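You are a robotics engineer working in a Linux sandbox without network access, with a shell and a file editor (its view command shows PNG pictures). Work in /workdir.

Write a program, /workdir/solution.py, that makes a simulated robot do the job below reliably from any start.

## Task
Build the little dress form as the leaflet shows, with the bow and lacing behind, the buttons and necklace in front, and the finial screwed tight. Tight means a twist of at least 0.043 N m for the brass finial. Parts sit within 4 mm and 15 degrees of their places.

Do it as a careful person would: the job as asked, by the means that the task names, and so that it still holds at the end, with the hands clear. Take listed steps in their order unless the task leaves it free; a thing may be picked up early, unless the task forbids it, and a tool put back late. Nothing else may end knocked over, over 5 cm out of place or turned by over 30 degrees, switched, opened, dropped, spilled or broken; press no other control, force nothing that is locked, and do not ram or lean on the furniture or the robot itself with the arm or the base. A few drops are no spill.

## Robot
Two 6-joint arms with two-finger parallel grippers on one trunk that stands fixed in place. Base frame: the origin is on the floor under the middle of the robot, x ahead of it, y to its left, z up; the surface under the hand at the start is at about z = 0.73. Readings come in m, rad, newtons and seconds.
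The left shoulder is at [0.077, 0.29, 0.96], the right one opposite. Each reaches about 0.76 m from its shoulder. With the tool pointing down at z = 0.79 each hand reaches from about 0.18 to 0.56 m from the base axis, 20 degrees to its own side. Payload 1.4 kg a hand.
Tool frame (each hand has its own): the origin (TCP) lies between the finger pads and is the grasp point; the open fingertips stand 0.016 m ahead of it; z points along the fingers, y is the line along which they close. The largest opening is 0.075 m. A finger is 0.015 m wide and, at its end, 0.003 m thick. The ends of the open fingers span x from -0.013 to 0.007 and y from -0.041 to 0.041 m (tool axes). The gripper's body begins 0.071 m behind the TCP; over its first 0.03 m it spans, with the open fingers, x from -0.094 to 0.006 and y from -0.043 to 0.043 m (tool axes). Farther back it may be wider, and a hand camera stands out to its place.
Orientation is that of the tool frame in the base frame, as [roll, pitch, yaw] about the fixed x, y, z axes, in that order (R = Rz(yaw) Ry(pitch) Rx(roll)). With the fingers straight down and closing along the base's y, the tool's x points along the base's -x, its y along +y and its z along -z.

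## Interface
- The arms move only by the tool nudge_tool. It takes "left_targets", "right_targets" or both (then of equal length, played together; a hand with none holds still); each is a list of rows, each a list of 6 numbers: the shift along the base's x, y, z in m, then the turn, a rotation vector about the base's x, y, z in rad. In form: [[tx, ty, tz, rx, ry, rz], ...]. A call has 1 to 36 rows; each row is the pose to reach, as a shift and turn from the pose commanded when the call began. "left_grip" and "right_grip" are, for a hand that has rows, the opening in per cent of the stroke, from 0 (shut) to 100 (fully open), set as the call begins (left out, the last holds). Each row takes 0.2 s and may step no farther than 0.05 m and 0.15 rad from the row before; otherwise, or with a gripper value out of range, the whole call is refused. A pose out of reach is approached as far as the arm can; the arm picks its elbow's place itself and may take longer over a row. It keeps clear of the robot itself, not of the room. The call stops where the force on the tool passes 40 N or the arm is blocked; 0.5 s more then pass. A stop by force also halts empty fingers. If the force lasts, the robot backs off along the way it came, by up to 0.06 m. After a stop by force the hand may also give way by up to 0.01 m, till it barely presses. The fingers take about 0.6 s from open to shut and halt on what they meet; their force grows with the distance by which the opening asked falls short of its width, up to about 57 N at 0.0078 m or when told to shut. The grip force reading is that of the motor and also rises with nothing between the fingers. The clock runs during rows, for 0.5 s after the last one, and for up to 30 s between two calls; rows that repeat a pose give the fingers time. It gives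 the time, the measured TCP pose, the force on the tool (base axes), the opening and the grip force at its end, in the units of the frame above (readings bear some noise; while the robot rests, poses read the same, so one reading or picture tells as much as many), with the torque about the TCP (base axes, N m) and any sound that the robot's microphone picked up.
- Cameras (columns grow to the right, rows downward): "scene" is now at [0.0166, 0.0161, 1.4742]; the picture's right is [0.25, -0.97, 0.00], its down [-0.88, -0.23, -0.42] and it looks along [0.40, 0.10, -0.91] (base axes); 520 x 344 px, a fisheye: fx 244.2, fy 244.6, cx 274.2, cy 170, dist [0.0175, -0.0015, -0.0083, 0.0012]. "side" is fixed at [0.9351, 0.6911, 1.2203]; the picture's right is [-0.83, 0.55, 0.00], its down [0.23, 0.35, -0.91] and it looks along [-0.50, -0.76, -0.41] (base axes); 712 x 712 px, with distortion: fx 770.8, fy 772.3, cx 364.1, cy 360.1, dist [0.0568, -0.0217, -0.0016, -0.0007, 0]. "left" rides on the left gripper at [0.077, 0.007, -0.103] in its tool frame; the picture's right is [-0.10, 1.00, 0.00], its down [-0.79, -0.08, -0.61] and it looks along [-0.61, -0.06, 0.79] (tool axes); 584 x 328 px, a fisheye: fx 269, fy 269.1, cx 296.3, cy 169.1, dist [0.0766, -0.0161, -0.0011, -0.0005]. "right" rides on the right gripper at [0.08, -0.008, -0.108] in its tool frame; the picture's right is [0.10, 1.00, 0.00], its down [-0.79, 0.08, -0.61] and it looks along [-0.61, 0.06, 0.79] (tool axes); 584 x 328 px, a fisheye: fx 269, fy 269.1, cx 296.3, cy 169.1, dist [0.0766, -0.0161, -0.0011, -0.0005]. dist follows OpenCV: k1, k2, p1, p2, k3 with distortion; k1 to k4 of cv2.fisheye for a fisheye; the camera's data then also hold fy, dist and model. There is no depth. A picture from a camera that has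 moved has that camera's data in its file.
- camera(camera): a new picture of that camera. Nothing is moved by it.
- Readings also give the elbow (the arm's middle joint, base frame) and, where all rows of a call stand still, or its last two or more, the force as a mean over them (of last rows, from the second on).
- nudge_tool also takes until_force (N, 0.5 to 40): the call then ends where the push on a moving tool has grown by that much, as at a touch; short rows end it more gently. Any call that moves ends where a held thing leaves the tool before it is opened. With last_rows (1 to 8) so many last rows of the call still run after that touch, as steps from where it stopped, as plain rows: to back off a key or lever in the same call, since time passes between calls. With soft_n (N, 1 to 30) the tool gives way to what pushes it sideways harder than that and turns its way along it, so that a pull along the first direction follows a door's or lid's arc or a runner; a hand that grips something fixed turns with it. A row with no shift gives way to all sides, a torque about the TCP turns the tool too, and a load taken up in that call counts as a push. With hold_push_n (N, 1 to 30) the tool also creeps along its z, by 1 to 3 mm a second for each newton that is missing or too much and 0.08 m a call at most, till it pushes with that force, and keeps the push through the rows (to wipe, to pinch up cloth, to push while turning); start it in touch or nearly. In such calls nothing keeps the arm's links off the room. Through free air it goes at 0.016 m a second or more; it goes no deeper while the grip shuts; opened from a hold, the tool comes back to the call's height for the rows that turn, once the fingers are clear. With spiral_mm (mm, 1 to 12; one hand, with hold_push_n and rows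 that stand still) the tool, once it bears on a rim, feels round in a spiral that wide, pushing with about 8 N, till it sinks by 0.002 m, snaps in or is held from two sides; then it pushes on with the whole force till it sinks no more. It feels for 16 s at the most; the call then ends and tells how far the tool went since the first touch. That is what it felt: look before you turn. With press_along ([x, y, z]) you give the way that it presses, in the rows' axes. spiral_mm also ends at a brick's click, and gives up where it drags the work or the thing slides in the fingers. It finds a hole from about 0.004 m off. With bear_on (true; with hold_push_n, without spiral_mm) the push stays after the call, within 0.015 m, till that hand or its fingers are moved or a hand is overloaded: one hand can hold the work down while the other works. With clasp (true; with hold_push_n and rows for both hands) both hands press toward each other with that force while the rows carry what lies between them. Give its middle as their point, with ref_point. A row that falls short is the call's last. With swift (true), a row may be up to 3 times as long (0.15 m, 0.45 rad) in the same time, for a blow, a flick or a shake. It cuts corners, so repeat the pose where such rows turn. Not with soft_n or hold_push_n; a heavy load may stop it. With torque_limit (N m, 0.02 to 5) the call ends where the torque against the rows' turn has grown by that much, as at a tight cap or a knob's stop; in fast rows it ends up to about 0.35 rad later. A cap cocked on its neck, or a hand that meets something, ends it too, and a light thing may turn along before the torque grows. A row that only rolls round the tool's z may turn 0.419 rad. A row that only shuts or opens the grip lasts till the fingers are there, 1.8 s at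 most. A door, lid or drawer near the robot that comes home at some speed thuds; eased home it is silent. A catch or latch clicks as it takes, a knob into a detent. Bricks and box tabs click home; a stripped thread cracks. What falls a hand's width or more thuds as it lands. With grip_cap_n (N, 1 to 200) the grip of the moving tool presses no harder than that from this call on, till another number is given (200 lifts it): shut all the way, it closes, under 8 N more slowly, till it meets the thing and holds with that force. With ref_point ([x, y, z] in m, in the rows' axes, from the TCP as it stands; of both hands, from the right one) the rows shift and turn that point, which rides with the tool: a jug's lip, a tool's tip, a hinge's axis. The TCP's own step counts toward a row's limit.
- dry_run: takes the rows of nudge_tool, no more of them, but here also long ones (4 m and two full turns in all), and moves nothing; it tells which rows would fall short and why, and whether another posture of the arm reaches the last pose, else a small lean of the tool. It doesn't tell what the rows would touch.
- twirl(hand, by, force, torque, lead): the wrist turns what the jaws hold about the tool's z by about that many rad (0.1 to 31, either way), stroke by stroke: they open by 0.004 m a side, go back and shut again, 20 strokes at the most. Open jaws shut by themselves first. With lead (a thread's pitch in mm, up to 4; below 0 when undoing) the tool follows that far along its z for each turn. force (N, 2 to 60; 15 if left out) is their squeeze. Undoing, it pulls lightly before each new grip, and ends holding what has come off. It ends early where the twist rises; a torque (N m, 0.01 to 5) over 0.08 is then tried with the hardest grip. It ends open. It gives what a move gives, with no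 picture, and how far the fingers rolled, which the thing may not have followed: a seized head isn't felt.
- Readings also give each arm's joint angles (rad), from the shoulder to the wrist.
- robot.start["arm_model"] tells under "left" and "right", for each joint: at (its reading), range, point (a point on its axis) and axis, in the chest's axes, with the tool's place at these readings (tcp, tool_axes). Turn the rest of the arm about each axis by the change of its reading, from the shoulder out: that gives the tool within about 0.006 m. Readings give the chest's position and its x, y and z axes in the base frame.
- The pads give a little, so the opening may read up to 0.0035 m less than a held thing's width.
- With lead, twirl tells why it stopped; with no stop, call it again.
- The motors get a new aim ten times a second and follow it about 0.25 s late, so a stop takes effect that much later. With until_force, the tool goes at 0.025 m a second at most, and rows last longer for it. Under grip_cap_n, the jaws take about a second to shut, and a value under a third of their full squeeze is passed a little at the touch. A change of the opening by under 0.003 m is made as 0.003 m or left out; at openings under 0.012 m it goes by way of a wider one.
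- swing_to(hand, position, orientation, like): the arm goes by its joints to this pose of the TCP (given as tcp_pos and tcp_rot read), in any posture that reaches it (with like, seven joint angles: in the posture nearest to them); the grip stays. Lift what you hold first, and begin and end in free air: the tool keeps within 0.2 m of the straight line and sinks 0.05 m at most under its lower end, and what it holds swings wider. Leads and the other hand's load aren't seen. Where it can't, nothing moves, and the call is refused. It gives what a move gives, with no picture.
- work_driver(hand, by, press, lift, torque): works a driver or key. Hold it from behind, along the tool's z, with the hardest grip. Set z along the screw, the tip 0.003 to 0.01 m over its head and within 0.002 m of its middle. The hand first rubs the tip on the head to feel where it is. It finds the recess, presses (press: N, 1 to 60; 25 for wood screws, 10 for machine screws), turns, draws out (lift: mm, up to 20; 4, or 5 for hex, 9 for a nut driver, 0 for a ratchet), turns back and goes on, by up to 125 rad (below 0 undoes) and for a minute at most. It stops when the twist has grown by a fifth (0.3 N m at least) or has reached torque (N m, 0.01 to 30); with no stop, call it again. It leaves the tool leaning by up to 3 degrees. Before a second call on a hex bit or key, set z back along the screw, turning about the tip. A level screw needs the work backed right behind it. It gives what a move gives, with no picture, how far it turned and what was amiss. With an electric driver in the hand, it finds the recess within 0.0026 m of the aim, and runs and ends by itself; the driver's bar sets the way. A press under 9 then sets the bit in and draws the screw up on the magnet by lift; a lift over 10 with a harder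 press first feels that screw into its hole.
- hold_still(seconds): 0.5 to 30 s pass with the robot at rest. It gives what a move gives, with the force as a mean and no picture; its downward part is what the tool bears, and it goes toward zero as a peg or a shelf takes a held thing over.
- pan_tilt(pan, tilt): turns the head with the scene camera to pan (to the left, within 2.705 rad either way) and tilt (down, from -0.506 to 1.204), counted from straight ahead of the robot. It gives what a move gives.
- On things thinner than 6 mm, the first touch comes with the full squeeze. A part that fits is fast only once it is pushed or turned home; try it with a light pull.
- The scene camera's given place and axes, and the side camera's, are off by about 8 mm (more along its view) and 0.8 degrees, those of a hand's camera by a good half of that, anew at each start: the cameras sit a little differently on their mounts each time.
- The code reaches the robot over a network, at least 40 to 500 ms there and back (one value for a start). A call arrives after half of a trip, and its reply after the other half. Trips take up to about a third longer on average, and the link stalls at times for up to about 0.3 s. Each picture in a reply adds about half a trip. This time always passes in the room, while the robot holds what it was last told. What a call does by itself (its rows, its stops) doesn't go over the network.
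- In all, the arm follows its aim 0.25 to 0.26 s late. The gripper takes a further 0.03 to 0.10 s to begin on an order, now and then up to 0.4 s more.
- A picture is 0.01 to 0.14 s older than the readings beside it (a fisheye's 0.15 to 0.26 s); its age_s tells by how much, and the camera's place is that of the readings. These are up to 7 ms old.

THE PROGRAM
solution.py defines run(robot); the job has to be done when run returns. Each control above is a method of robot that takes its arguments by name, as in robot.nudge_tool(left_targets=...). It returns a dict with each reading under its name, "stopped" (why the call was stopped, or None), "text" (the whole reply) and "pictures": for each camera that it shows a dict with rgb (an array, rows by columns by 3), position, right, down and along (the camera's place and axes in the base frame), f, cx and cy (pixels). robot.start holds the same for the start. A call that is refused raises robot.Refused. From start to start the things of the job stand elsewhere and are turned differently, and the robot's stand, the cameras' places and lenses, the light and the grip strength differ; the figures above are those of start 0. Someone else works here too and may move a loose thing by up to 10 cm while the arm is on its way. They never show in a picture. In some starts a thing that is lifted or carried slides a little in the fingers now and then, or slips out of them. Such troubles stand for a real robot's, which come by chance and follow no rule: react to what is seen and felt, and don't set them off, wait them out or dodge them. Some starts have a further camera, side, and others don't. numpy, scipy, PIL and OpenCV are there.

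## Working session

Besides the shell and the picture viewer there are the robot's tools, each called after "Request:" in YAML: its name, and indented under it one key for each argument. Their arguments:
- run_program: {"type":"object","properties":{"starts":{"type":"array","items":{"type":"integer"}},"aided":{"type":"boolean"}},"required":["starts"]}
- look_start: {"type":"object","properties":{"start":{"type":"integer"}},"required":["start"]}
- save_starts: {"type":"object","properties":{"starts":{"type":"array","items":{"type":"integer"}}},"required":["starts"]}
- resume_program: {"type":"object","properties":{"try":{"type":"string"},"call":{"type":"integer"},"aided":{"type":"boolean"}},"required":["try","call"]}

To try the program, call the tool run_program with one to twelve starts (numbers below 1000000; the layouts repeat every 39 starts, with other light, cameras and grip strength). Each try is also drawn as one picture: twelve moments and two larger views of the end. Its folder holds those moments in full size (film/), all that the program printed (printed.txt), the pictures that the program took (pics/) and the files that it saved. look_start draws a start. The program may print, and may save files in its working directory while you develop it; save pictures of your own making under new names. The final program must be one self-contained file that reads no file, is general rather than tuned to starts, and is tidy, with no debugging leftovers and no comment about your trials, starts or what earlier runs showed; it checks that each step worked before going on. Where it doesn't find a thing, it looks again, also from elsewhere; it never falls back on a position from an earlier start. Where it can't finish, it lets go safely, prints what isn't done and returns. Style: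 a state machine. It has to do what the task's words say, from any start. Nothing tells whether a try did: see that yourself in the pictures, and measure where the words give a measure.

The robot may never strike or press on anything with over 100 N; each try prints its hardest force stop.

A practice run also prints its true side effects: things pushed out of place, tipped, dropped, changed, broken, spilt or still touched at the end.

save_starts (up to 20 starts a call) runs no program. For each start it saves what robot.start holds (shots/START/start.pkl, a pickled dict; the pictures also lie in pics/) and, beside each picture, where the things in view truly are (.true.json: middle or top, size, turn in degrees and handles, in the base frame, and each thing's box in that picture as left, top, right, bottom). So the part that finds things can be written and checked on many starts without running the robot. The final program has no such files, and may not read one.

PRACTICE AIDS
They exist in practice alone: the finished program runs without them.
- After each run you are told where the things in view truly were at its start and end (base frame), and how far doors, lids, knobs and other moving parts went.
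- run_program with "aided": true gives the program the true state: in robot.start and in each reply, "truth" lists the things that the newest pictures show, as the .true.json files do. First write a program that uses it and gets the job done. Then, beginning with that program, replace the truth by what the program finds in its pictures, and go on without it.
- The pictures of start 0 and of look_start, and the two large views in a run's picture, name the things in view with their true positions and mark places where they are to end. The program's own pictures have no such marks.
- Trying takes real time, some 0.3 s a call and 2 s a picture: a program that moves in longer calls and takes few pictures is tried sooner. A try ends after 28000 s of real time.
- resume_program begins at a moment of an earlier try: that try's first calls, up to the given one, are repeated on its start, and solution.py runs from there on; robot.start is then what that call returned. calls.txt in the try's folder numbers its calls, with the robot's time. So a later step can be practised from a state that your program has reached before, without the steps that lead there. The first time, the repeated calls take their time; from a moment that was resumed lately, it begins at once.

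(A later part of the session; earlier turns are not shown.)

```bash
cd /workdir && cat src/80_plans.py src/60_room.py
```

```text
# ---------------------------------------------------------------------------------------
# Grasps, and the choice of a move.
# ---------------------------------------------------------------------------------------

GRIP_POINT = np.array([0.0, 0.0, 11.5 * MM])
LIFT = 0.04
WORK_GAP = 4.5 * MM
ROUND_STEP = 15 * DEG
# At what height a part's body is gripped, and its width there, in mm.
BODY_GRIPS = {"column": (17, 26), "hip": (10, 57), "corset": (12, 36), "bust": (20, 56),
              "neck": (11, 22.5), "finial": (8.5, 17.5)}
# Over how many round steps the hand has to be able to turn a part at its seat.
SWEEP_STEPS = {"neck": 7, "finial": 8}
EASY_ENOUGH = 0.12
# The fingers may meet a peg this much askew, at the cost of that share of ease.
SKEWS = {way * skew * DEG: share for skew, share in ((0, 1.0), (10, 0.3), (20, 0.1), (30, 0.04))
         for way in (-1, 1)}
# The tilts of a hand that grasps from above; the flattest ones reach farthest.
TILTS = np.r_[-60:50:5, 50:66:1.5, 70] * DEG

# A way to hold a part: the least and most width that the shut fingers may read, their opening
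# before that, the turns about its axis that make no odds, and tool poses in its frame.
Hold = namedtuple("Hold", "name kind widths opening turns grasps")
Move = namedtuple("Move", "ease hold hand turn grasp spot")
BY_PEG, BY_BODY, ANYHOW = range(3)


def turns_by(step):
    return spin(np.arange(0, 2 * np.pi - 0.01, step))


def hold_on(name, kind, width, step, grasps):
    opening = min(width + (12 if name == "finial" else 19) * MM, STROKE)
    grasps, balls = grasps @ shift(-GRIP_POINT), hand_balls(opening)
    clear = (part_gap(name, np.eye(4), carry(grasps, balls[:, :3])) - balls[:, 3]).min(-1) > 0.5 * MM
    widths = width * np.array([0.5 if kind == BY_PEG else 0.8, 1.25]) + 1 * MM
    return Hold(name, kind, widths, opening, turns_by(2 * np.pi if name in FACED else step), grasps[clear])


def standing_hold(name):
    """From above, by the peg, or by the body of a part that has none."""
    headings, tilts = grid(np.arange(4 if name in FACED else 1) * np.pi / 2, TILTS)
    tools = tool_turn(headings, tilts)
    if name in ROUND:
        height, width = MM * np.array(BODY_GRIPS[name])
        grasps = shift(height * UP + 3 * MM * tools[:, :3, 2] * (1, 1, 0)) @ tools
        return hold_on(name, BY_BODY, width, ROUND_STEP, grasps)
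    by_tips = shift(np.outer(np.interp(tilts, [52 * DEG, 56 * DEG], [0, -2 * MM]), UP))
    grasps = shift((HEIGHT[name] + 8.6 * MM) * UP) @ tools @ by_tips
    return hold_on(name, BY_PEG, 2 * PEG[0] * MM, np.pi / 2, grasps)


def lying_hold(name):
    """Across the body, so that the hand can stand the part up; a finial also by its ends."""
    height, width = MM * np.array(BODY_GRIPS[name])
    tools = tool_turn(*grid([-np.pi / 2, np.pi / 2] if name in FACED else [0.0], np.arange(-120, 121, 7.5) * DEG))
    grasps = shift(height * UP) @ tools @ shift(4 * MM * (name in FACED) * UP)
    if name == "finial":
        by_ends = shift(HEIGHT[name] / 2 * UP) @ spin(np.array([-0.5, 0.5]) * np.pi, (1, 0, 0))
        grasps = np.concatenate([grasps, shift(4 * MM * UP) @ grasps[abs(grasps[:, 2, 2]) < 0.5], by_ends])
    return hold_on(name, BY_BODY, width, ROUND_STEP, grasps)


STANDING = {name: standing_hold(name) for name in ORDER}
LYING = {name: lying_hold(name) for name in BODY_GRIPS}


def any_hold(belief, name):
    """From any side through the middle of a part as it rests now; it may turn in the fingers."""
    frame, points = belief.value[name], SHAPES[name].edges[:, :3]
    middle = carry(frame, HEIGHT[name] / 2 * UP)
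    tools = shift(middle + 1 * MM * UP) @ tool_turn(*grid(np.arange(24) * ROUND_STEP, np.arange(-30, 61, 10) * DEG))
    grasps = invert(frame) @ tools @ shift(-GRIP_POINT)
    widths = 2 * abs(carry(invert(grasps), points)[..., 1]).max(-1)
    opening = min(np.median(widths) + 14 * MM, STROKE)
    least = 1.3 * SHAPES[name].rows[:2, 2].min()
    return Hold(name, ANYHOW, (least, opening - 3 * MM), opening, np.eye(4)[None], grasps[widths < opening - 7 * MM])


def raised(frame, height):
    return shift(height * UP) @ frame


def drawn_back(hold, tools, distance):
    """Where the hand comes from to take a part: from above, or else along its fingers."""
    return tools @ shift(-distance * UP) if hold.kind == ANYHOW else raised(tools, distance)


def below(name):
    return ORDER[ORDER.index(name) - 1]


def work_room(belief, hand, hold):
    close = built(belief) if hold.kind == ANYHOW else [below(hold.name)] if hold.name in ROUND else []
    return Room(belief, hand, hold.opening, close, without=[hold.name], other=False)


def ease_of(belief, hand, hold, tools):
    """From 0 (not at all) to 1: how well an arm can work at each tool pose and on its way there."""
    room = work_room(belief, hand, hold)
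    q, gaps = room.fits(tools, WORK_JOINT_ROOM)
    ease, free = np.zeros(gaps.shape), gaps > WORK_GAP
    tools = tools[free]
    q_above, gaps_above = room.fits(drawn_back(hold, tools, LIFT), WORK_JOINT_ROOM)
    joints = np.minimum(room.joint_room(q[free]), room.joint_room(q_above))
    tilt = np.arctan2(-tools[:, 2, 0], -tools[:, 2, 2])
    ease[free] = ((joints / 0.35).clip(0, 1) * ((gaps_above - WORK_GAP) / 0.02).clip(0, 1)
                  / (1 + ((tilt - 0.5) / 0.8) ** 2 + (tools[:, 2, 1] / 0.3) ** 2))
    return ease


def grasp_ease(belief, hand, hold, frames, wanted=True, sweep=1):
    """The ease of each wanted grasp on a part in each pose, and the turn that gives it."""
    wanted = np.broadcast_to(wanted, len(hold.grasps))
    table = np.zeros(frames.shape[:-2] + (len(hold.turns), len(wanted)))
    tools = frames[..., None, None, :, :] @ hold.turns[:, None] @ hold.grasps[wanted]
    table[..., wanted] = ease_of(belief, hand, hold, tools)
    table = ndimage.minimum_filter1d(table, sweep, axis=-2, mode="wrap")
    return table.max(-2), hold.turns[table.argmax(-2)]


def pick_ease(belief, hand, hold):
    """Like grasp_ease, for a part where it is now; a loose peg turns to fit the fingers."""
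    skews = SKEWS if hold.kind == BY_PEG else {0: 1.0}
    askew = spin(np.array(list(skews), float))
    ease, turns = grasp_ease(belief, hand, hold, belief.place(hold.name) @ askew)
    ease = ease * np.array(list(skews.values()))[:, None]
    best = ease.argmax(0)
    return ease.max(0), askew[best] @ turns[best, np.arange(len(best))]


def is_built(belief, name):
    return name in belief.value and belief.root(name) == "foot"


def built(belief):
    return [name for name in ORDER if is_built(belief, name)]


def seat_of(belief, name):
    """Where a part belongs: upright on the one below it, turned like that one and the foot."""
    under = belief.place(below(name))
    yaw = yaw_of(under) + np.clip(wrap(yaw_of(belief.place("foot")) - yaw_of(under)), -2 * DEG, 2 * DEG)
    return shift(carry(under, HEIGHT[below(name)] * UP)) @ spin(yaw)


def built_up_to(belief, name):
    """A copy of the belief in which it is this part's turn."""
    future = belief.copy()
    for each in ORDER[len(built(belief)):ORDER.index(name)]:
        future.put(each, shift(HEIGHT[below(each)] * UP), np.zeros(6), below(each))
    return future


def seat_ease(future, hand, name):
    return grasp_ease(future, hand, STANDING[name], seat_of(future, name), sweep=SWEEP_STEPS.get(name, 1))[0]


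def way_out(belief, name):
    """The level shift that a part on the board needs before it can be lifted past the built hoops."""
    away = (carry(belief.place(name), HEIGHT[name] / 2 * UP) - belief.place("foot")[:3, 3]) * (1, 1, 0)
    if not is_built(belief, "large hoop") or belief.value[name][2, 3] > PART_TOP:
        return np.zeros(3)
    return unit(away) * max(RADIUS["large hoop"] + RADIUS[name] + 8 * MM - length(away), 0.0)


def best_move(moves):
    move = max(moves, key=lambda each: each.ease, default=None)
    return move if move and move.ease > 0 else None


def direct_move(belief, name):
    """The best way to take a part straight to its seat when it is its turn, or None."""
    future, hold, moves = built_up_to(belief, name), STANDING[name], []
    if way_out(future, name).any() or is_lying(belief.value[name]) or belief.value[name][2, 3] > PART_TOP:
        return None
    for hand in SIDE:
        here, turns = pick_ease(future, hand, hold)
        ease = here * seat_ease(future, hand, name)
        best = ease.argmax()
        moves.append(Move(ease[best], hold, hand, turns[best], hold.grasps[best], None))
    return best_move(moves)


def free_spots(belief, name, count, random):
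    """Upright poses on the board, within reach and with room round them, turned at random."""
    half = BAIZE_HALF - RADIUS[name] - 5 * MM
    x, y, yaw = random.uniform(np.r_[-half, 0], np.r_[half, 2 * np.pi], (12 * count, 3)).T
    spots = belief.place("board") @ shift(np.c_[x, y, 0 * x]) @ spin(yaw)
    places = spots[:, :3, 3]
    free = np.min([length((places - arm_base(side))[:, :2]) for side in SIDE.values()], 0) < 0.62
    for other in belief.parts():
        if other != name:
            size = RADIUS["large hoop"] + 0.015 if other == "foot" else RADIUS[other]
            free &= length((places - belief.place(other)[:3, 3])[:, :2]) > size + RADIUS[name] + 0.02
    return spots[free][:count]


def leaning_poses(name):
    """Poses on the edge of its underside from which a part drops upright when it is let go."""
    depth = SHAPES[name].rows[0, 2]
    leans = np.arctan2(2 * depth, HEIGHT[name]) * np.array([-0.55, -0.28, 0, 0.28, 0.55])
    frames = spin(leans, (1, 0, 0))
    return shift(np.outer(-carry(frames, SHAPES[name].edges[:, :3])[..., 2].min(-1), UP)) @ frames


def onward_ease(belief, name, spots):
    """How easily a part could be taken to its seat from each of some spots."""
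    future, ease = built_up_to(belief, name), np.zeros(len(spots))
    for hand in SIDE:
        seat = seat_ease(future, hand, name)
        there = grasp_ease(future, hand, STANDING[name], spots, seat > 0.5 * seat.max())[0]
        ease = np.maximum(ease, (there * seat).max(-1))
    return ease


def move_to(belief, hold, spots, worth):
    """The best move that takes a part to one of some spots, each of which has a worth; or None."""
    moves = []
    for hand in SIDE if worth.any() else ():
        here, turns = pick_ease(belief, hand, hold)
        there, spot_turns = grasp_ease(belief, hand, hold, spots, here > 0)
        ease = here * there * worth[:, None]
        spot, best = np.unravel_index(ease.argmax(), ease.shape)
        moves.append(Move(ease[spot, best], hold, hand, turns[best], hold.grasps[best],
                          spots[spot] @ spot_turns[spot, best]))
    return best_move(moves)


def halt_worth(belief, hold, halts, spots, worth):
    """How well a part could be taken from each of some halts to the spots, by way of others if need be."""
    tables = [(grasp_ease(belief, hand, hold, halts)[0],
               (grasp_ease(belief, hand, hold, spots)[0] * worth[:, None]).max(0)) for hand in SIDE]
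    worth = np.zeros(len(halts))
    for _ in range(3):
        worth = np.max([(ease * np.maximum(onward, 0.3 * (ease * worth[:, None]).max(0))).max(1)
                        for ease, onward in tables], 0)
    return worth


def staging_move(belief, name, random):
    """The best way to put a part where it can be taken to its seat from, or else halfway there."""
    frame = belief.value[name]
    lying = is_lying(frame)
    hold = (LYING if lying else STANDING)[name]
    count = 100 if len(hold.turns) > 4 else 600
    spots = free_spots(belief, name, count * (1 + 2 * (lying and name in FACED)), random)
    worth = onward_ease(belief, name, spots)
    spots, worth = spots[worth > 2 * EASY_ENOUGH], worth[worth > 2 * EASY_ENOUGH]
    if lying:
        spots = spots @ random.choice(leaning_poses(name), len(spots))
    move = move_to(belief, hold, spots, worth)
    if move or not len(spots):
        return move
    halts = free_spots(belief, name, 2 * count, random)
    unturned = np.arange(len(halts)) % 2 == 0
    if lying:
        lowest = carry(frame, SHAPES[name].edges[:, :3])[:, 2].min()
        rest = shift(-np.r_[carry(frame, HEIGHT[name] / 2 * UP)[:2], lowest]) @ frame
        halts = halts @ np.where(unturned[:, None, None], rest, random.choice(LYING_POSES[name], len(halts)))
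    worth = halt_worth(belief, hold, halts, spots, worth)
    move = move_to(belief, hold, halts, worth)
    if move or name in CAGES:
        return move
    return move_to(belief, any_hold(belief, name), halts[unturned], worth[unturned])


def spot_aside(belief, hand, hold, unsure, random):
    """Where the hand can best put down its part, away from some places in doubt, or None."""
    name = hold.name
    spots = free_spots(belief, name, 400, random)
    worth = 0.1 + (onward_ease(belief, name, spots) if built(belief) else np.zeros(len(spots)))
    for place in unsure:
        worth *= (length(spots[:, :3, 3] - place) / (0.15 + RADIUS[name])).clip(0, 1) ** 8
    if hold is not STANDING[name]:
        rests = np.concatenate([leaning_poses(name), LYING_POSES[name]])
        spots = spots @ random.choice(rests, len(spots)) @ random.choice(LYING[name].turns, len(spots))
        worth = np.where(is_lying(spots), 0.02, worth)
    worth = worth * ease_of(belief, hand, hold, spots @ invert(belief.value[name]))
    return spots[worth.argmax()] if worth.any() else None


def next_move(belief, random):
    """Puts awkward parts right while the form is still low, and else fetches the next one."""
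    for name in reversed(ORDER[len(built(belief)):]):
        direct = direct_move(belief, name)
        if not direct or direct.ease < EASY_ENOUGH:
            staged = staging_move(belief, name, random)
            if staged and not (direct and (direct.ease > 0.7 * staged.ease or staged.hold.kind == ANYHOW)):
                return staged
    return direct


# ---------------------------------------------------------------------------------------
# The room, as far as a moving hand has to keep clear of it, and paths through it.
# ---------------------------------------------------------------------------------------

LEAFLET_HALF, LEAFLET_FOOT, LEAFLET_TOP = 0.28, np.array([0.17, -0.009]), np.array([0.3, 0.26])
PART_TOP = 0.047
CLOSE_WORK = 4 * MM
TRAVEL_GAP = 14 * MM
STACK_PADDING = 6 * MM
WORK_JOINT_ROOM = 0.08
JOINT_REACH = np.array([0.45, 0.45, 0.45, 0.3, 0.22, 0.12])


def distance_chart(shape):
    """The distance from a part, by height (from -0.1 m) and radius, in cells of half a mm."""
    z, r = np.mgrid[-200:300, :340] * 0.5 * MM
    radius = np.interp(z, shape.rows[:, 0], shape.rows[:, 1:3].max(1) + abs(shape.rows[:, 3]) / 2)
    points = shape.edges[:, :3]
    corners = np.c_[length(points[:, :2]), points[:, 2]][points[:, 2] <= shape.body_height]
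    filled = ((r <= radius) & (z >= 0) & (z <= shape.rows[-1, 0])).astype(np.uint8)
    if WIRE in shape.edges[:, 12]:
        hull = cv2.convexHull((np.vstack([corners, corners * (0, 1)]) / (0.5 * MM) + (0, 200)).astype(np.int32))
        cv2.fillConvexPoly(filled, hull, 1)
    outside, inside = (ndimage.distance_transform_edt(mask) for mask in (1 - filled, filled))
    return ((outside - inside) * 0.5 * MM).astype(np.float32)


def part_balls(name):
    """Balls that fill a part, in its own frame."""
    height, radius = HEIGHT[name], RADIUS[name]
    size = min(radius, height / 2) + 2 * MM
    ring = radius - size + 3 * MM
    angle = np.linspace(0, 2 * np.pi, 1 + int(2 * np.pi * ring / size), endpoint=False)
    levels = [height / 2] if 2 * size > height else [size - 3 * MM, height - size + 3 * MM]
    return np.array([(r * np.cos(a), r * np.sin(a), z, size) for z in levels
                     for r, a in [(0, 0)] + [(ring, a) for a in angle if ring > 4 * MM]])


CHARTS = {name: distance_chart(SHAPES[name]) for name in ORDER}
PART_BALLS = {name: part_balls(name) for name in ORDER}


def moved_balls(frame, balls):
    return np.c_[carry(frame, balls[:, :3]), balls[:, 3]]


def box_gap(points, middle, half):
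    beyond = abs(points - middle) - half
    return length(beyond.clip(0)) + beyond.max(-1).clip(None, 0)


def part_gap(name, frame, points):
    local = carry(invert(frame), points)
    return sample(CHARTS[name], np.stack([length(local[..., :2]), local[..., 2] + 0.1], -1) / (0.5 * MM))


def ball_gap(points, balls):
    squares = dot(points, points)[..., None] - 2 * points @ balls[:, :3].T + dot(balls[:, :3], balls[:, :3])
    return (np.sqrt(squares.clip(0)) - balls[:, 3]).min(-1)


def empty_seats(belief):
    """Where on the form the next parts would be, as far as they are missing."""
    stack, seats = built(belief), {}
    for name in takewhile(lambda name: name not in belief.value, ORDER[len(stack):] if stack else ()):
        seats[name] = raised(seats[below(name)] if seats else belief.place(stack[-1]), HEIGHT[below(name)])
    return seats


class Room:
    """The obstacles of one arm.

    Its fingers and its load may come CLOSE_WORK nearer to the board and to the parts named in
    close; other built parts get a wider berth.  As long as a part is missing, an empty hand
    keeps above all that could be that part, and clear of its seat.
    """

    def __init__(self, belief, hand, width=None, close=(), without=(), other=True):
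        self.belief, self.hand, self.close = belief, hand, close
        self.to_board = invert(belief.place("board"))
        self.riders = hand_balls(belief.posture[hand].width if width is None else width)
        held = belief.held(hand)
        if held and held not in without:
            self.riders = np.vstack([self.riders, moved_balls(belief.value[held], PART_BALLS[held])])
        self.frames = {name: belief.place(name) for name in belief.parts()
                       if name != held and name not in without} | empty_seats(belief)
        self.floor = 0.0 if held or len(belief.parts()) == len(ORDER) else PART_TOP
        self.balls = placed_balls(belief, OTHER[hand]) if other else None

    def gaps(self, q):
        """How far the arm is from the nearest obstacle, for any stack of joint angles."""
        centres, radii = arm_balls(SIDE[self.hand], q, self.riders)
        centres = centres + self.belief.arm_shift(self.hand)
        allowed = np.zeros(len(radii))
        allowed[:2 * len(FINGER_BALLS)] = CLOSE_WORK
        allowed[2 * len(FINGER_BALLS) + len(HAND_BALLS):len(self.riders)] = 3 * CLOSE_WORK
        local = carry(self.to_board, centres)
        half = np.r_[BOARD_HALF, BOARD_THICKNESS]
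        ground = np.minimum(local[..., 2] + BOARD_THICKNESS, box_gap(local, -BOARD_THICKNESS * UP, half))
        face = unit(LEAFLET_TOP - LEAFLET_FOOT)[::-1] * (-1, 1)
        leaflet = np.max([(local[..., 1:] - LEAFLET_FOOT) @ face, abs(local[..., 0]) - LEAFLET_HALF,
                          local[..., 2] - LEAFLET_TOP[1]], 0)
        gaps = [ground - self.floor + allowed, leaflet, box_gap(centres, CHEST_MIDDLE, CHEST_HALF),
                length(centres[..., :2]) - 0.09]
        if self.balls is not None:
            gaps.append(ball_gap(centres, self.balls) - 0.015)
        for name, frame in self.frames.items():
            padding = STACK_PADDING if self.belief.parent.get(name) in ORDER else 0.0
            gaps.append(part_gap(name, frame, centres) + (allowed if name in self.close else -padding))
        return (np.min(gaps, 0) - radii).min(-1)

    def joint_room(self, q):
        return joint_room(q - self.belief.value[self.hand][:6])

    def fits(self, tools, joint_margin):
        """The joint angles for each tool pose, and its gap to the obstacles (-1 out of reach)."""
        q = self.belief.solve(self.hand, tools)
        gaps, reached = np.full(q.shape[:-1], -1.0), self.joint_room(q) > joint_margin
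        if reached.any():
            gaps[reached] = np.concatenate([self.gaps(part) for part in np.array_split(
                q[reached], 1 + reached.sum() // 300)])
        return q, gaps

    def path(self, goal, margin=TRAVEL_GAP):
        """Joint angles at close steps on a short free way to the goal, or None."""
        start = self.belief.joints(self.hand)
        ends = np.array([start, goal])
        end_gaps = self.gaps(ends)

        def free(q):
            away = length((q[:, None] - ends) * JOINT_REACH)
            return self.gaps(q) > np.minimum((end_gaps - 1 * MM + 0.1 * away).min(-1), margin)

        nodes = np.vstack([ends, self._waypoints(ends)])
        nodes = nodes[np.r_[True, True, free(nodes[2:])]]
        costs = length((nodes[:, None] - nodes) * JOINT_REACH) + 0.02
        checked = set()
        for _ in range(400):
            before = csgraph.dijkstra(costs, indices=1, return_predecessors=True)[1]
            route = [0]
            while route[-1] > 1 or len(route) == 1:
                route.append(before[route[-1]])
            if route[-1] < 0:
                break
            for a, b in zip(route, route[1:]):
                if (a, b) not in checked and not free(joint_line(nodes[a], nodes[b], 0.012)).all():
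                    costs[a, b] = costs[b, a] = 0
                    break
                checked.add((a, b))
            else:
                legs = [joint_line(nodes[a], nodes[b], 0.004) for a, b in zip(route, route[1:])]
                return np.vstack([start] + legs)
        return None

    def _waypoints(self, ends):
        tools = shift(self.belief.arm_shift(self.hand)) @ forward(SIDE[self.hand], ends).tool
        raised = [shift(rise * UP) @ tools @ shift(-back * UP)
                  for rise, back in ((0.03, 0), (0.07, 0), (0.03, 0.05), (0.1, 0.06), (0, 0.1))]
        random = np.random.default_rng(0)
        between = ends[0] + random.random((90, 1)) * (ends[1] - ends[0])
        between += random.random((90, 1)) * (0.35 * random.normal(size=(90, 6)) - [0, 0.55, 0.1, -0.2, 0, 0])
        nodes = np.vstack([self.belief.solve(self.hand, np.concatenate(raised)), between])
        return nodes[self.joint_room(nodes) > WORK_JOINT_ROOM]


def joint_line(start, end, step):
    count = 1 + int(length((end - start) * JOINT_REACH) / step)
    return start + np.arange(1, count + 1)[:, None] / count * (end - start)


def tool_line(start, end, step=2 * MM):
    """Poses at close steps from one to the other, the first left out."""
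    change = gap(start, end)
    count = 1 + int(max(length(change[:3]), 0.15 * length(change[3:])) / step)
    return nudged(start, np.arange(1, count + 1)[:, None] / count * change)
```

```bash
cd /workdir && cat src/70_rig.py src/75_views.py src/55_search.py
```

```text
# ---------------------------------------------------------------------------------------
# The robot's controls, in terms of true poses.
# ---------------------------------------------------------------------------------------

class Setback(Exception):
    """A step didn't come out as it should."""


ROWS_A_CALL, ROW_SHIFT, ROW_TURN = 36, 0.049, 0.148
HELD_BACK = 6 * DEG
PARKED = {hand: inverse(side, shift([0.22, 0.4 * side, 1.02]) @ tool_turn(0.35 * side, 0.2))
          for hand, side in SIDE.items()}


def paced(side, path, speeds):
    """The rows of a path whose steps may be taken at these speeds (m a row), eased in and out."""
    tools = forward(side, path).tool
    marks = carry(tools, np.array([(0, 0, 0.016), (0.09, 0, -0.11), (-0.06, 0, -0.17)]))
    went, turned = length(np.diff(marks, axis=0)).max(-1), length(gap(tools[:-1], tools[1:])[:, 3:])
    along = np.cumsum(went) - went / 2
    ends = np.minimum(along, went.sum() - along)
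    speeds = np.minimum(speeds, np.sqrt(0.02 * (ends + MM)))
    speeds = np.sqrt(np.min(speeds**2 + 0.02 * abs(along[:, None] - along), 1))
    time = np.r_[0, np.cumsum(np.maximum(went / speeds, turned / 0.13) + 1e-9)]
    ticks = np.linspace(0, time[-1], 2 + int(time[-1]))[1:]
    return np.stack([np.interp(ticks, time, angles) for angles in path.T], -1)


def sense_after(sense, steps):
    """On which side of their play the joints lie after each of some steps."""
    senses = []
    for step in steps:
        sense = np.clip(sense + step / 0.004, -1, 1)
        senses.append(sense)
    return np.array(senses)


class Rig:
    def __init__(self, robot):
        self.robot, self.belief, self.reading = robot, Belief(), robot.start
        self.aims, self.blank, self.random = {}, {}, np.random.default_rng(0)
        for hand, side in SIDE.items():
            posture = Posture(self.angles(hand), np.zeros(6), self.width(hand))
            self.belief.move_arm(hand, posture)
            self.aims[hand] = forward(side, posture.q).tool
        for hand in SIDE:
            self.blank[hand] = View(hand, robot.start["pictures"][hand], self.belief.posture)
            self.blank[hand].aim(self.belief)

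    def angles(self, hand):
        return np.array(self.reading[f"{hand}_joint angles"])[JOINTS_READ]

    def width(self, hand):
        return self.reading[f"{hand}_width"]

    def holds(self, hand):
        return self.width(hand) > 4.5 * MM and self.reading[f"{hand}_finger_force"] > 12

    def picture(self, source):
        picture = self.robot.camera(camera=source)["pictures"][source]
        if source not in SIDE:
            axes = np.stack([picture[key] for key in ("right", "down", "along")], -1)
            self.belief.put("scene camera", pose(rot(rotvec(axes)), picture["position"]),
                            sigmas(8, 12, 0.8, 0.8))
        return View(source, picture, self.belief.posture)

    def look(self, hand, skip=()):
        """Takes a picture and corrects the belief by it."""
        view = self.picture(hand)
        view.seen = track(self.belief, view, skip)
        return view

    def command(self, hand, tools, opening=None, trail=None):
        """One call that takes the tool, as the robot reckons it, through some poses."""
        first = gap(self.aims[hand], tools[0])
        if length(first[:3]) > ROW_SHIFT or length(first[3:]) > ROW_TURN:
            self.command(hand, tool_line(self.aims[hand], tools[0], 0.02))
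        orders = {f"{hand}_targets": gap(self.aims[hand], tools).tolist()}
        if opening is not None:
            orders[f"{hand}_grip"] = float(np.clip(100 * opening / STROKE, 0, 100))
        try:
            self.reading = self.robot.nudge_tool(**orders)
        except self.robot.Refused as refusal:
            raise Setback(f"a move was refused: {refusal}") from refusal
        for each, before in list(self.belief.posture.items()):
            q = self.angles(each)
            steps = [q - before.q]
            if each == hand and trail is not None and len(trail) > 3 and not self.reading["stopped"]:
                steps = np.diff(np.vstack([before.q, trail]), axis=0) + (q - trail[-1]) / len(trail)
            self.belief.move_arm(each, Posture(q, sense_after(before.sense, steps)[-1], self.width(each)))
        self.aims[hand] = tools[-1]
        if self.reading["stopped"] or "out of reach" in self.reading["text"]:
            self.aims[hand] = forward(SIDE[hand], self.angles(hand)).tool
            raise Setback(f"the {hand} arm stopped: {self.reading['stopped'] or 'out of reach'}")
        if trail is not None and abs(self.angles(hand) - trail[-1]).max() > HELD_BACK:
            raise Setback(f"the {hand} arm is held back")

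    def make_up(self, hand, share):
        """Lets the next move make up for a share of what the arm has stayed behind its aim."""
        now = forward(SIDE[hand], self.angles(hand)).tool
        self.aims[hand] = nudged(self.aims[hand], share * gap(self.aims[hand], now))

    def follow(self, hand, path, speeds, opening=None, rest=1):
        """Moves an arm along true joint angles, from where it is, and lets it come to rest."""
        side, now = SIDE[hand], self.belief.posture[hand]
        rows = paced(side, path, np.broadcast_to(speeds, len(path))[1:])
        senses = sense_after(now.sense, np.diff(np.vstack([path[0], rows]), axis=0))
        read = rows - self.belief.joint_error(hand, rows, senses, abs(rows - path[0]))
        read = np.vstack([read] + [read[-1:]] * rest)
        for part in np.array_split(read, -(-len(read) // ROWS_A_CALL)):
            self.command(hand, forward(side, part).tool, opening, part)

    def travel(self, hand, goal, opening=None, margin=TRAVEL_GAP):
        """Takes an arm to these joint angles on a free way, with the other one out of it."""
        width = max(self.width(hand), opening or 0)
        room = Room(self.belief, hand, width)
        path = room.path(goal, margin) if room.gaps(goal) > 0 else None
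        if path is None and not self.is_parked(OTHER[hand]):
            self.park(OTHER[hand], make_way=False)
            room = Room(self.belief, hand, width)
            path = room.path(goal, margin)
        if path is None:
            raise Setback(f"the {hand} arm has no free way")
        self.follow(hand, path, np.clip(0.9 * room.gaps(path), 0.008, 0.045), opening)
        self.make_up(hand, 0.5)

    def glide(self, hand, *tools, speed=0.008, opening=None, rest=1):
        """Moves the tool in straight lines through some true poses."""
        corners = [self.belief.place(hand), *tools]
        line = np.concatenate([tool_line(a, b) for a, b in zip(corners, corners[1:])])
        path = np.vstack([self.belief.joints(hand), self.belief.solve(hand, line)])
        if not np.all(joint_room(path) > -0.05):
            raise Setback(f"the {hand} arm can't reach")
        self.make_up(hand, 0.9 * np.exp(-len(line) / 6))
        self.follow(hand, path, speed, opening, rest)

    def grip(self, hand, opening):
        self.command(hand, self.aims[hand][None], opening)

    def is_parked(self, hand):
        return abs(self.belief.joints(hand) - PARKED[hand]).max() < 0.15

    def park(self, hand, make_way=True):
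        if self.is_parked(hand):
            return
        if make_way or Room(self.belief, hand).path(PARKED[hand]) is not None:
            self.travel(hand, PARKED[hand])


# ---------------------------------------------------------------------------------------
# Where to look from.
# ---------------------------------------------------------------------------------------

def work_top(belief, cell, rim=0.04):
    """Points on the board and round it that the robot's chest doesn't cover."""
    x, y = grid(*[np.arange(-half - rim, half + rim, cell) for half in BOARD_HALF])
    points = carry(belief.place("board"), np.c_[x, y, 0 * x][y < LEAFLET_FOOT[0]])
    return points[box_gap(points[:, :2], CHEST_MIDDLE[:2], CHEST_HALF[:2]) > 0.01]


def sight(belief, blank, tools, points):
    """How sharply the camera at each tool pose sees each point: 1 from 0.25 m, 0 if not at all."""
    frames = tools @ belief.value[blank.camera]
    rays = frames[:, None, :3, 3] - points
    shown = blank.shows(blank.lens.pixels(carry(invert(frames), points)))
    return shown * np.minimum(0.25 / length(rays), 1.3) ** 2, unit(rays)


def free_hands(belief):
    return [hand for hand in SIDE if not belief.held(hand)]


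def survey_views(rig, points, count):
    """Hands and joint angles from which the points are seen well, each of them several times."""
    belief, options = rig.belief, {}
    for hand, blank in rig.blank.items():
        bearing, reach, z, swing, tilt = rig.random.uniform(
            (-1.3, 0.18, 0.88, -1.3, -0.35), (1.3, 0.6, 1.0, 1.3, 0.8), (1500, 5)).T
        tools = (shift(arm_base(SIDE[hand]) * (1, 1, 0)) @ spin(bearing) @ shift(np.c_[reach, 0 * z, z])
                 @ tool_turn(swing, tilt))
        q, gaps = Room(belief, hand, STROKE, other=False).fits(tools, 0.2)
        sharpness, rays = sight(belief, blank, tools[gaps > 0.05], points)
        options[hand] = q[gaps > 0.05], sharpness * np.clip(2.5 * rays[..., 2] - 0.9, 0, 1)
    seen, chosen = np.zeros(len(points)), []
    for hand in (list(SIDE) * count)[:count]:
        q, worth = options[hand]
        gains = (np.exp(-seen / 1.2) - np.exp(-(seen + worth) / 1.2)).sum(1)
        for earlier_hand, earlier in chosen:
            if earlier_hand == hand:
                gains *= np.minimum(length(q - earlier) / 0.9, 1)
        if gains.any():
            chosen.append((hand, q[np.argmax(gains)]))
            seen += worth[np.argmax(gains)]
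    return sorted(chosen, key=lambda view: (view[0], view[1][0]))


def survey(rig, points, count):
    """Pictures of the points from several places."""
    views = []
    for hand, q in survey_views(rig, points, count):
        rig.park(OTHER[hand])
        rig.travel(hand, q, STROKE, margin=0.03)
        views.append(rig.picture(hand))
    return views


def watch(rig, hand, points, liking, keep_off=()):
    """Brings a free hand's camera to where it sees all points, from a side that is liked.

    liking rates the directions from the points to the camera; keep_off are joint angles that
    the other arm is going to take.  Tells whether there is such a place.
    """
    belief, blank, middle = rig.belief, rig.blank[hand], points.mean(0)
    swing, tilt, roll, distance, column, row = rig.random.uniform(
        (-1.7, -0.2, -0.6, 0.14, 0.2, 0.1), (1.7, 1.9, 0.6, 0.32, 0.8, 0.6), (6000, 6)).T
    turns = tool_turn(np.arctan2(*(middle - arm_base(SIDE[hand]))[1::-1]) + swing, tilt) @ spin(roll)
    ahead = distance[:, None] * blank.lens.rays(np.c_[column, row] * blank.lens.size)
    tools = shift(middle - carry(turns @ belief.value[blank.camera], ahead[:, None])[:, 0]) @ turns
    tools[0] = belief.place(hand)
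    sharpness, rays = sight(belief, blank, tools, points)
    worth = sharpness.min(1) * liking(rays.mean(1)) * np.r_[1.4, np.ones(len(tools) - 1)]
    room = Room(belief, hand, STROKE)
    room.balls = np.vstack([room.balls] + [placed_balls(belief, OTHER[hand], q) for q in keep_off])
    screens = np.vstack([room.balls] + [moved_balls(belief.place(name), PART_BALLS[name])
                                        for name in belief.parts() if belief.parent[name] == "board"
                                        and name != "foot"])
    for chosen in np.array_split(np.argsort(-worth), 12):
        for i, q, free in zip(chosen, *room.fits(tools[chosen], 0.15)):
            eye = carry(tools[i], belief.value[blank.camera][:3, 3])
            if worth[i] > 0.05 and free > 0.025 and not behind_balls(points, eye, screens).any():
                if i == 0 or room.path(q) is not None:
                    rig.travel(hand, q, STROKE)
                    return True
    return False


# ---------------------------------------------------------------------------------------
# Finding the board and the parts where nothing is known of their places.
# ---------------------------------------------------------------------------------------

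def find_board(belief, view):
    """Sets the board on the most teal rectangle of the head's picture; tells if that fits."""
    cell, half = 0.006, 125
    x, y = np.meshgrid(*[np.arange(-half, half + 1) * cell] * 2)
    middle = np.array([0.45, 0.0, BOARD_TOP])
    points = np.stack([x, y, 0 * x], -1).reshape(-1, 3) + middle
    view.aim(belief)
    logs = np.log(sample(view.image, view.pixels(points)) + 10)
    teal = np.clip((logs[:, 1] - logs[:, 0] + 0.04) / 0.1, -1, 1) * view.sees(points)
    teal = teal.reshape(x.shape).astype(np.float32)
    size, best = tuple(int(2 * h / cell) | 1 for h in BAIZE_HALF), (0.0, None)
    for yaw in np.arange(-180, 0, 1.5) * DEG:
        turn = spin(yaw)[:2, :2]
        warp = np.c_[turn, half - turn @ (half, half)]
        turned = cv2.warpAffine(teal, warp, teal.shape, flags=cv2.INTER_LINEAR | cv2.WARP_INVERSE_MAP)
        _, score, _, spot = cv2.minMaxLoc(cv2.blur(turned, size, borderType=cv2.BORDER_CONSTANT))
        if score > best[0]:
            best = score, shift(middle + np.r_[turn @ (np.array(spot) - half) * cell, 0]) @ spin(yaw)
    if best[0] < 0.1:
        return False
    belief.put("board", best[1], sigmas(20, 0.5, 0.03, 2.5))
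    return mean_support(fit_edges(belief, view, ["board"])) > SUPPORT_NEEDED


def calibrate(belief, views):
    """Corrects the belief by the board in some views, in the order that fits them best."""
    best, best_support = None, 0.0
    random = np.random.default_rng(0)
    for attempt in range(8):
        trial = belief.copy()
        for index in random.permutation(len(views)):
            track(trial, views[index])
        support = np.mean([mean_support(fit_edges(at(trial, view), view, ["board"])) for view in views])
        if support > best_support:
            best, best_support = trial, support
        if attempt >= 2 and best_support > 0.85:
            break
    if best:
        belief.restore(at(best, views[-1]))
    return best_support


def forget_unseen(belief, views):
    """Forgets the parts that some views should show but don't, nor anything that is built on them."""
    trial, stack = belief.copy(), built(belief)
    loosen_form(trial, 3)
    sightings = [track(trial, view) for view in views] if belief.parts() else []
    for name in belief.parts():
        witnesses = stack[stack.index(name):] if name in stack else [name]
        supports = [seen[each].support for seen in sightings for each in witnesses
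                    if each in seen and seen[each].points > 25 and seen[each].share > 0.5]
        if (len(supports) > 1 and max(supports) < 0.55) or belief.parent[name] not in belief.value:
            belief.forget(name)


def at(belief, view):
    """A copy of the belief with the arms as they were in a view."""
    twin = belief.copy()
    for hand, posture in view.postures.items():
        twin.move_arm(hand, posture)
    return twin


TILE = np.stack(grid(*[np.arange(-20, 21, 2) * MM] * 2), -1)
Rest = namedtuple("Rest", "frame sigma")
Guess = namedtuple("Guess", "score name frame sigma")
SURELY_FOUND = 0.62


def lying_poses(name):
    """The poses in which a part can lie on its side, with its middle over the origin."""
    shape, leans = SHAPES[name], np.arange(0, 360 if name in FACED else 180, 2) * DEG
    z = np.linspace(0, shape.rows[-1, 0], 100)
    a, b, y = (np.interp(z, shape.rows[:, 0], shape.rows[:, i]) for i in (1, 2, 3))
    centre = np.average(np.c_[0 * z, y, z], 0, a * b)
    frames = spin(leans, (1, 0, 0)) @ shift(-HEIGHT[name] / 2 * UP)
    lowest = carry(frames, shape.edges[:, :3])[..., 2].min(-1)
    heights = carry(frames, centre[None])[:, 0, 2] - lowest
    stable = (heights == ndimage.minimum_filter1d(heights, 9)) & (abs(abs(wrap(leans)) - 1.9) < 0.8)
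    return (shift(np.outer(-lowest, UP)) @ frames)[stable]


LYING_POSES = {name: lying_poses(name) for name in ORDER[1:] if name not in CAGES}


def is_lying(frame):
    return lean_of(frame) > 1


def turns_of(name):
    """Turns about a part's axis that take it through all its looks from afar."""
    steps = {"neck": 1, "finial": 1, "foot": 3, "column": 3}.get(name, 5 if name in CAGES else 6)
    return spin(np.arange(steps) * (np.pi if name in FACED else np.pi / 2) / steps)


def rests_of(name, tumbled):
    """Ways for a part to rest on a level top, with its middle over the origin."""
    rests = [Rest(turn, sigmas(3, 0.3, 0.2, 0 if name in ROUND else 12)) for turn in turns_of(name)]
    for frame in LYING_POSES.get(name, ()) if tumbled or name == "finial" else ():
        rests += [Rest(spin(yaw) @ frame, sigmas(3, 1, 6 if name in FACED else 4, 12))
                  for yaw in np.arange(12) * np.pi / 6]
    return rests


def rests_at(name, spot, tumbled):
    """The ways for a part to rest near a spot, which may be on the board's rim or beyond it."""
    level, beyond, rests = rests_of(name, tumbled), abs(spot) - BOARD_HALF, []
    if beyond.max() < 0.01:
        rests += level
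    if beyond.max() > -0.005:
        rests += [Rest(shift(-BOARD_THICKNESS * UP) @ frame, sigma) for frame, sigma in level]
    if -0.012 < beyond.max() < RADIUS[name] + 0.005 and RADIUS[name] > 0.015:
        outward = np.r_[np.sign(spot) * (beyond == beyond.max()), 0]
        tipped = shift(-3 * MM * UP) @ spin(BOARD_THICKNESS / RADIUS[name], np.cross(UP, outward))
        rests += [Rest(tipped @ frame, sigmas(3, 2, 5, 12)) for frame, _ in level if lean_of(frame) < 0.1]
    return rests


def askew_rests(name):
    """Poses of any slant in which a part may lean on another, with its middle over the origin."""
    step, most = (8 * DEG, 36 * DEG) if name in CAGES else (20 * DEG, 170 * DEG)
    turns = turns_of(name)[::2 if name in CAGES else 1]
    frames = np.concatenate([spin(lean, (np.cos(heading), np.sin(heading), 0)) @ turns
                             for lean in np.arange(step, most, step)
                             for heading in np.linspace(0, 2 * np.pi, int(7 * np.sin(lean) / step), endpoint=False)])
    frames = frames @ shift(-HEIGHT[name] / 2 * UP)
    frames = shift(np.outer(2 * MM - carry(frames, SHAPES[name].edges[:, :3])[..., 2].min(-1), UP)) @ frames
    return [Rest(frame, sigmas(3, 4, step / DEG / 2, 15)) for frame in frames]


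def edge_charts(view, by_hue):
    """For eight directions, how much each pixel looks like an edge across that direction."""
    image = cv2.GaussianBlur(view.image, (0, 0), 0.7)
    image = hues(image) if by_hue else (image / 255) ** 1.9
    dx, dy = (cv2.Sobel(image, -1, *order, scale=1 / 8) for order in ((1, 0), (0, 1)))
    level = 0.45 if by_hue else cv2.GaussianBlur(image.mean(-1), (0, 0), 3) + 0.012
    size = np.sqrt(dot(dx, dx) + dot(dy, dy)) / level
    angle = np.arctan2(2 * dot(dx, dy), dot(dx, dx) - dot(dy, dy)) / 2
    shown = view.shows(np.stack(np.meshgrid(*map(np.arange, view.lens.size)), -1))
    charts = []
    for direction in np.arange(8) * np.pi / 8:
        chart = (np.minimum(4 * size, 1) ** 2 * np.cos(angle - direction) ** 10).astype(np.float32)
        chart = cv2.GaussianBlur(cv2.dilate(chart, np.ones((3, 3), np.uint8)), (0, 0), 1.0)
        charts.append(np.where(shown, chart, 0.35))
    return np.array(charts, np.float16)


class Search:
    """Looks for missing parts in some views: by blobs, then by outlines, then by full fits."""

    def __init__(self, belief, views):
        self.belief, self.board = belief, belief.place("board")
        self.views = [copy.copy(view) for view in views]
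        for view in self.views:
            own = at(belief, view)
            fit_edges(own, view, ["board"])
            view.aim(own)
            view.masks = [view.pixels(carry(own.place(name), SHAPES[name].edges[:, :3])) for name in own.parts()]
            view.aim(own)
            view.frame = self.board @ invert(own.place("board")) @ view.frame
        self.charts = {}
        self.cells = np.stack(np.meshgrid(np.arange(-0.54, 0.54, 2 * MM), np.arange(-0.23, 0.17, 2 * MM)), -1)
        self.points = carry(self.board, np.dstack([self.cells, np.full(self.cells.shape[:2], 0.008)]))
        self.busy = self.busy_map()

    def busy_map(self):
        """Where the views show edges both along and across the board, which its rim doesn't."""
        total, weights = 0.0, 10.0
        for view in self.views:
            logs = np.log(sample(cv2.GaussianBlur(view.image, (0, 0), 0.8), view.pixels(self.points)) + 15)
            shown = view.sees(self.points.reshape(-1, 3)).reshape(logs.shape[:2])
            shown = ndimage.minimum_filter(shown, 5)
            changes = [ndimage.maximum_filter(shown * length(np.roll(logs, 2, axis) - np.roll(logs, -2, axis)), 5)
                       for axis in (0, 1)]
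            weight = shown / length(self.points - view.frame[:3, 3]) ** 4
            total, weights = total + weight * np.minimum(np.min(changes, 0) / 0.5, 1), weights + weight
        return total / weights

    def blobs(self, name):
        """Spots that are busy all over the size of a part and not taken by another."""
        busy = self.busy.copy()
        for other in self.belief.parts():
            busy[part_gap(other, self.belief.place(other), self.points) < 4 * MM] = 0
        busy, spots = cv2.GaussianBlur(busy, (0, 0), 0.55 * RADIUS[name] / (2 * MM)), []
        while len(spots) < (8 if RADIUS[name] > 0.04 else 18) and busy.max() > 0.35:
            spots.append(self.cells[np.unravel_index(busy.argmax(), busy.shape)])
            busy[length(self.cells - spots[-1]) < max(0.025, 0.8 * RADIUS[name])] = 0
        return spots

    def best_views(self, name, spot, count):
        """The numbers of the views that would show a part at a spot best."""
        points = np.vstack([np.eye(3), -np.eye(3)]) * (RADIUS[name], RADIUS[name], 0.018)
        points = carry(self.board, points + np.r_[spot, 0.018])
        worth = np.array([view.sees(points).mean() ** 3 / length(view.frame[:3, 3] - points[0]) ** 2
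                          for view in self.views])
        return [i for i in np.argsort(-worth)[:count] if worth[i] > max(0.2 * worth.max(), 2.0)]

    def outline_scores(self, name, frame, number):
        """How well a part's outline lies on the edges of a view, for each shift within a tile."""
        view, frame = self.views[number], self.board @ frame
        contour = SHAPES[name].contour(carry(invert(frame), view.frame[:3, 3]))
        along = np.cumsum(contour.spacing * (contour.kind != CREASE))
        chosen = np.searchsorted(along, (np.arange(60) + 0.5) / 60 * along[-1])
        points, normals = carry(frame, contour.points[chosen]), contour.normals[chosen] @ frame[:3, :3].T
        onward = np.cross(normals, unit(view.frame[:3, 3] - points))
        pixels = view.pixels(points + MM * np.array(np.broadcast_arrays(0.0, *self.board[:3, :2].T, onward)))
        slopes = (pixels[1:] - pixels[0]) / MM
        direction = np.round(np.arctan2(slopes[2, :, 0], -slopes[2, :, 1]) * 8 / np.pi).astype(int) % 8
        moved = pixels[0] + (TILE @ slopes[:2].reshape(2, -1)).reshape(-1, 60, 2) + 0.5
        column, row = moved.clip(0, view.lens.size - 1).astype(int).transpose(2, 0, 1)
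        key = number, name == "finial"
        if key not in self.charts:
            self.charts[key] = edge_charts(view, key[1])
        return self.charts[key][direction, row, column].mean(1, np.float32)

    def is_taken(self, name, frame):
        """Whether a part in this pose would reach into one that has been found."""
        middle = carry(self.board @ frame, HEIGHT[name] / 2 * UP)
        return any(part_gap(other, self.belief.place(other), middle) < min(0.5 * RADIUS[name], 0.012)
                   for other in self.belief.parts())

    def is_crowded(self, name, spot):
        """Whether a part near a spot could touch one that has been found."""
        point = carry(self.board, np.r_[spot, 0.01])
        return any(part_gap(other, self.belief.place(other), point) < RADIUS[name] + 0.015
                   for other in self.belief.parts())

    def guesses(self, name, options, most):
        """Of some spots, each with its rests, the few poses in which a part's outline fits best."""
        found, chosen = [], []
        for spot, rests in options:
            numbers = self.best_views(name, spot, 3)
            for frame, sigma in rests if numbers else ():
                frame = shift(np.r_[spot, 0]) @ frame
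                scores = np.mean([self.outline_scores(name, frame, number) for number in numbers], 0)
                found.append(Guess(scores.max(), name, shift(np.r_[TILE[scores.argmax()], 0]) @ frame, sigma))
        found.sort(key=lambda guess: -guess.score)
        for guess in found:
            near = sum(length(guess.frame[:2, 3] - other.frame[:2, 3]) < 0.025 for other in chosen)
            if (len(chosen) < 2 * most and near < most and guess.score > 0.85 * found[0].score
                    and not self.is_taken(name, guess.frame)):
                chosen.append(guess)
        if name in FACED:
            chosen += [guess._replace(frame=guess.frame @ spin(np.pi)) for guess in chosen]
        return [self.checked(guess) for guess in chosen]

    def checked(self, guess):
        """The guess after a fit to the edges, scored by how closely they bear it out."""
        trial, name = self.belief.copy(), guess.name
        trial.put(name, guess.frame, guess.sigma, "board")
        views = [copy.copy(self.views[i]) for i in self.best_views(name, guess.frame[:2, 3], 4)]
        for view in views:
            trial = at(trial, view)
            fit_edges(trial, view, [name])
        trial.put(name, trial.value[name], sigmas(0.3, 0.1, 0.1, 0.5), "board")
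        seen = [sighting for view in views for sighting in fit_edges(at(trial, view), view, [name]).values()]
        score = sum(s.closeness * s.points for s in seen) / (sum(s.points for s in seen) + 5)
        return guess._replace(score=score, frame=trial.value[name])

    def candidates(self, name, tumbled):
        """Checked guesses for a part; one that may have tumbled is also tried leaning on others."""
        spots = self.blobs(name)
        options = [(spot, rests_at(name, spot, tumbled)) for spot in spots]
        guesses = self.guesses(name, options, 8 if name == "finial" or tumbled else 3)
        if tumbled and name != "foot" and not any(guess.score > SURELY_FOUND for guess in guesses):
            rests = askew_rests(name)
            guesses += self.guesses(name, [(spot, rests) for spot in spots if self.is_crowded(name, spot)][:6], 8)
        return guesses

    def find(self, tumbled, least):
        """Puts those of the missing parts that it finds into the belief, the large ones first."""
        self.log = []
        for group in (CAGES, ["foot"], FACED, ["column", "neck"], ["finial"]):
            guesses = [guess for name in group if name not in self.belief.value
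                       for guess in self.candidates(name, tumbled)]
            self.log += guesses
            for score, name, frame, sigma in sorted(guesses, key=lambda guess: -guess.score):
                clear = score > least * (0.8 if name == "finial" else 1)
                if clear and name not in self.belief.value and not self.is_taken(name, frame):
                    self.belief.put(name, frame, sigma / 2, "board")
```

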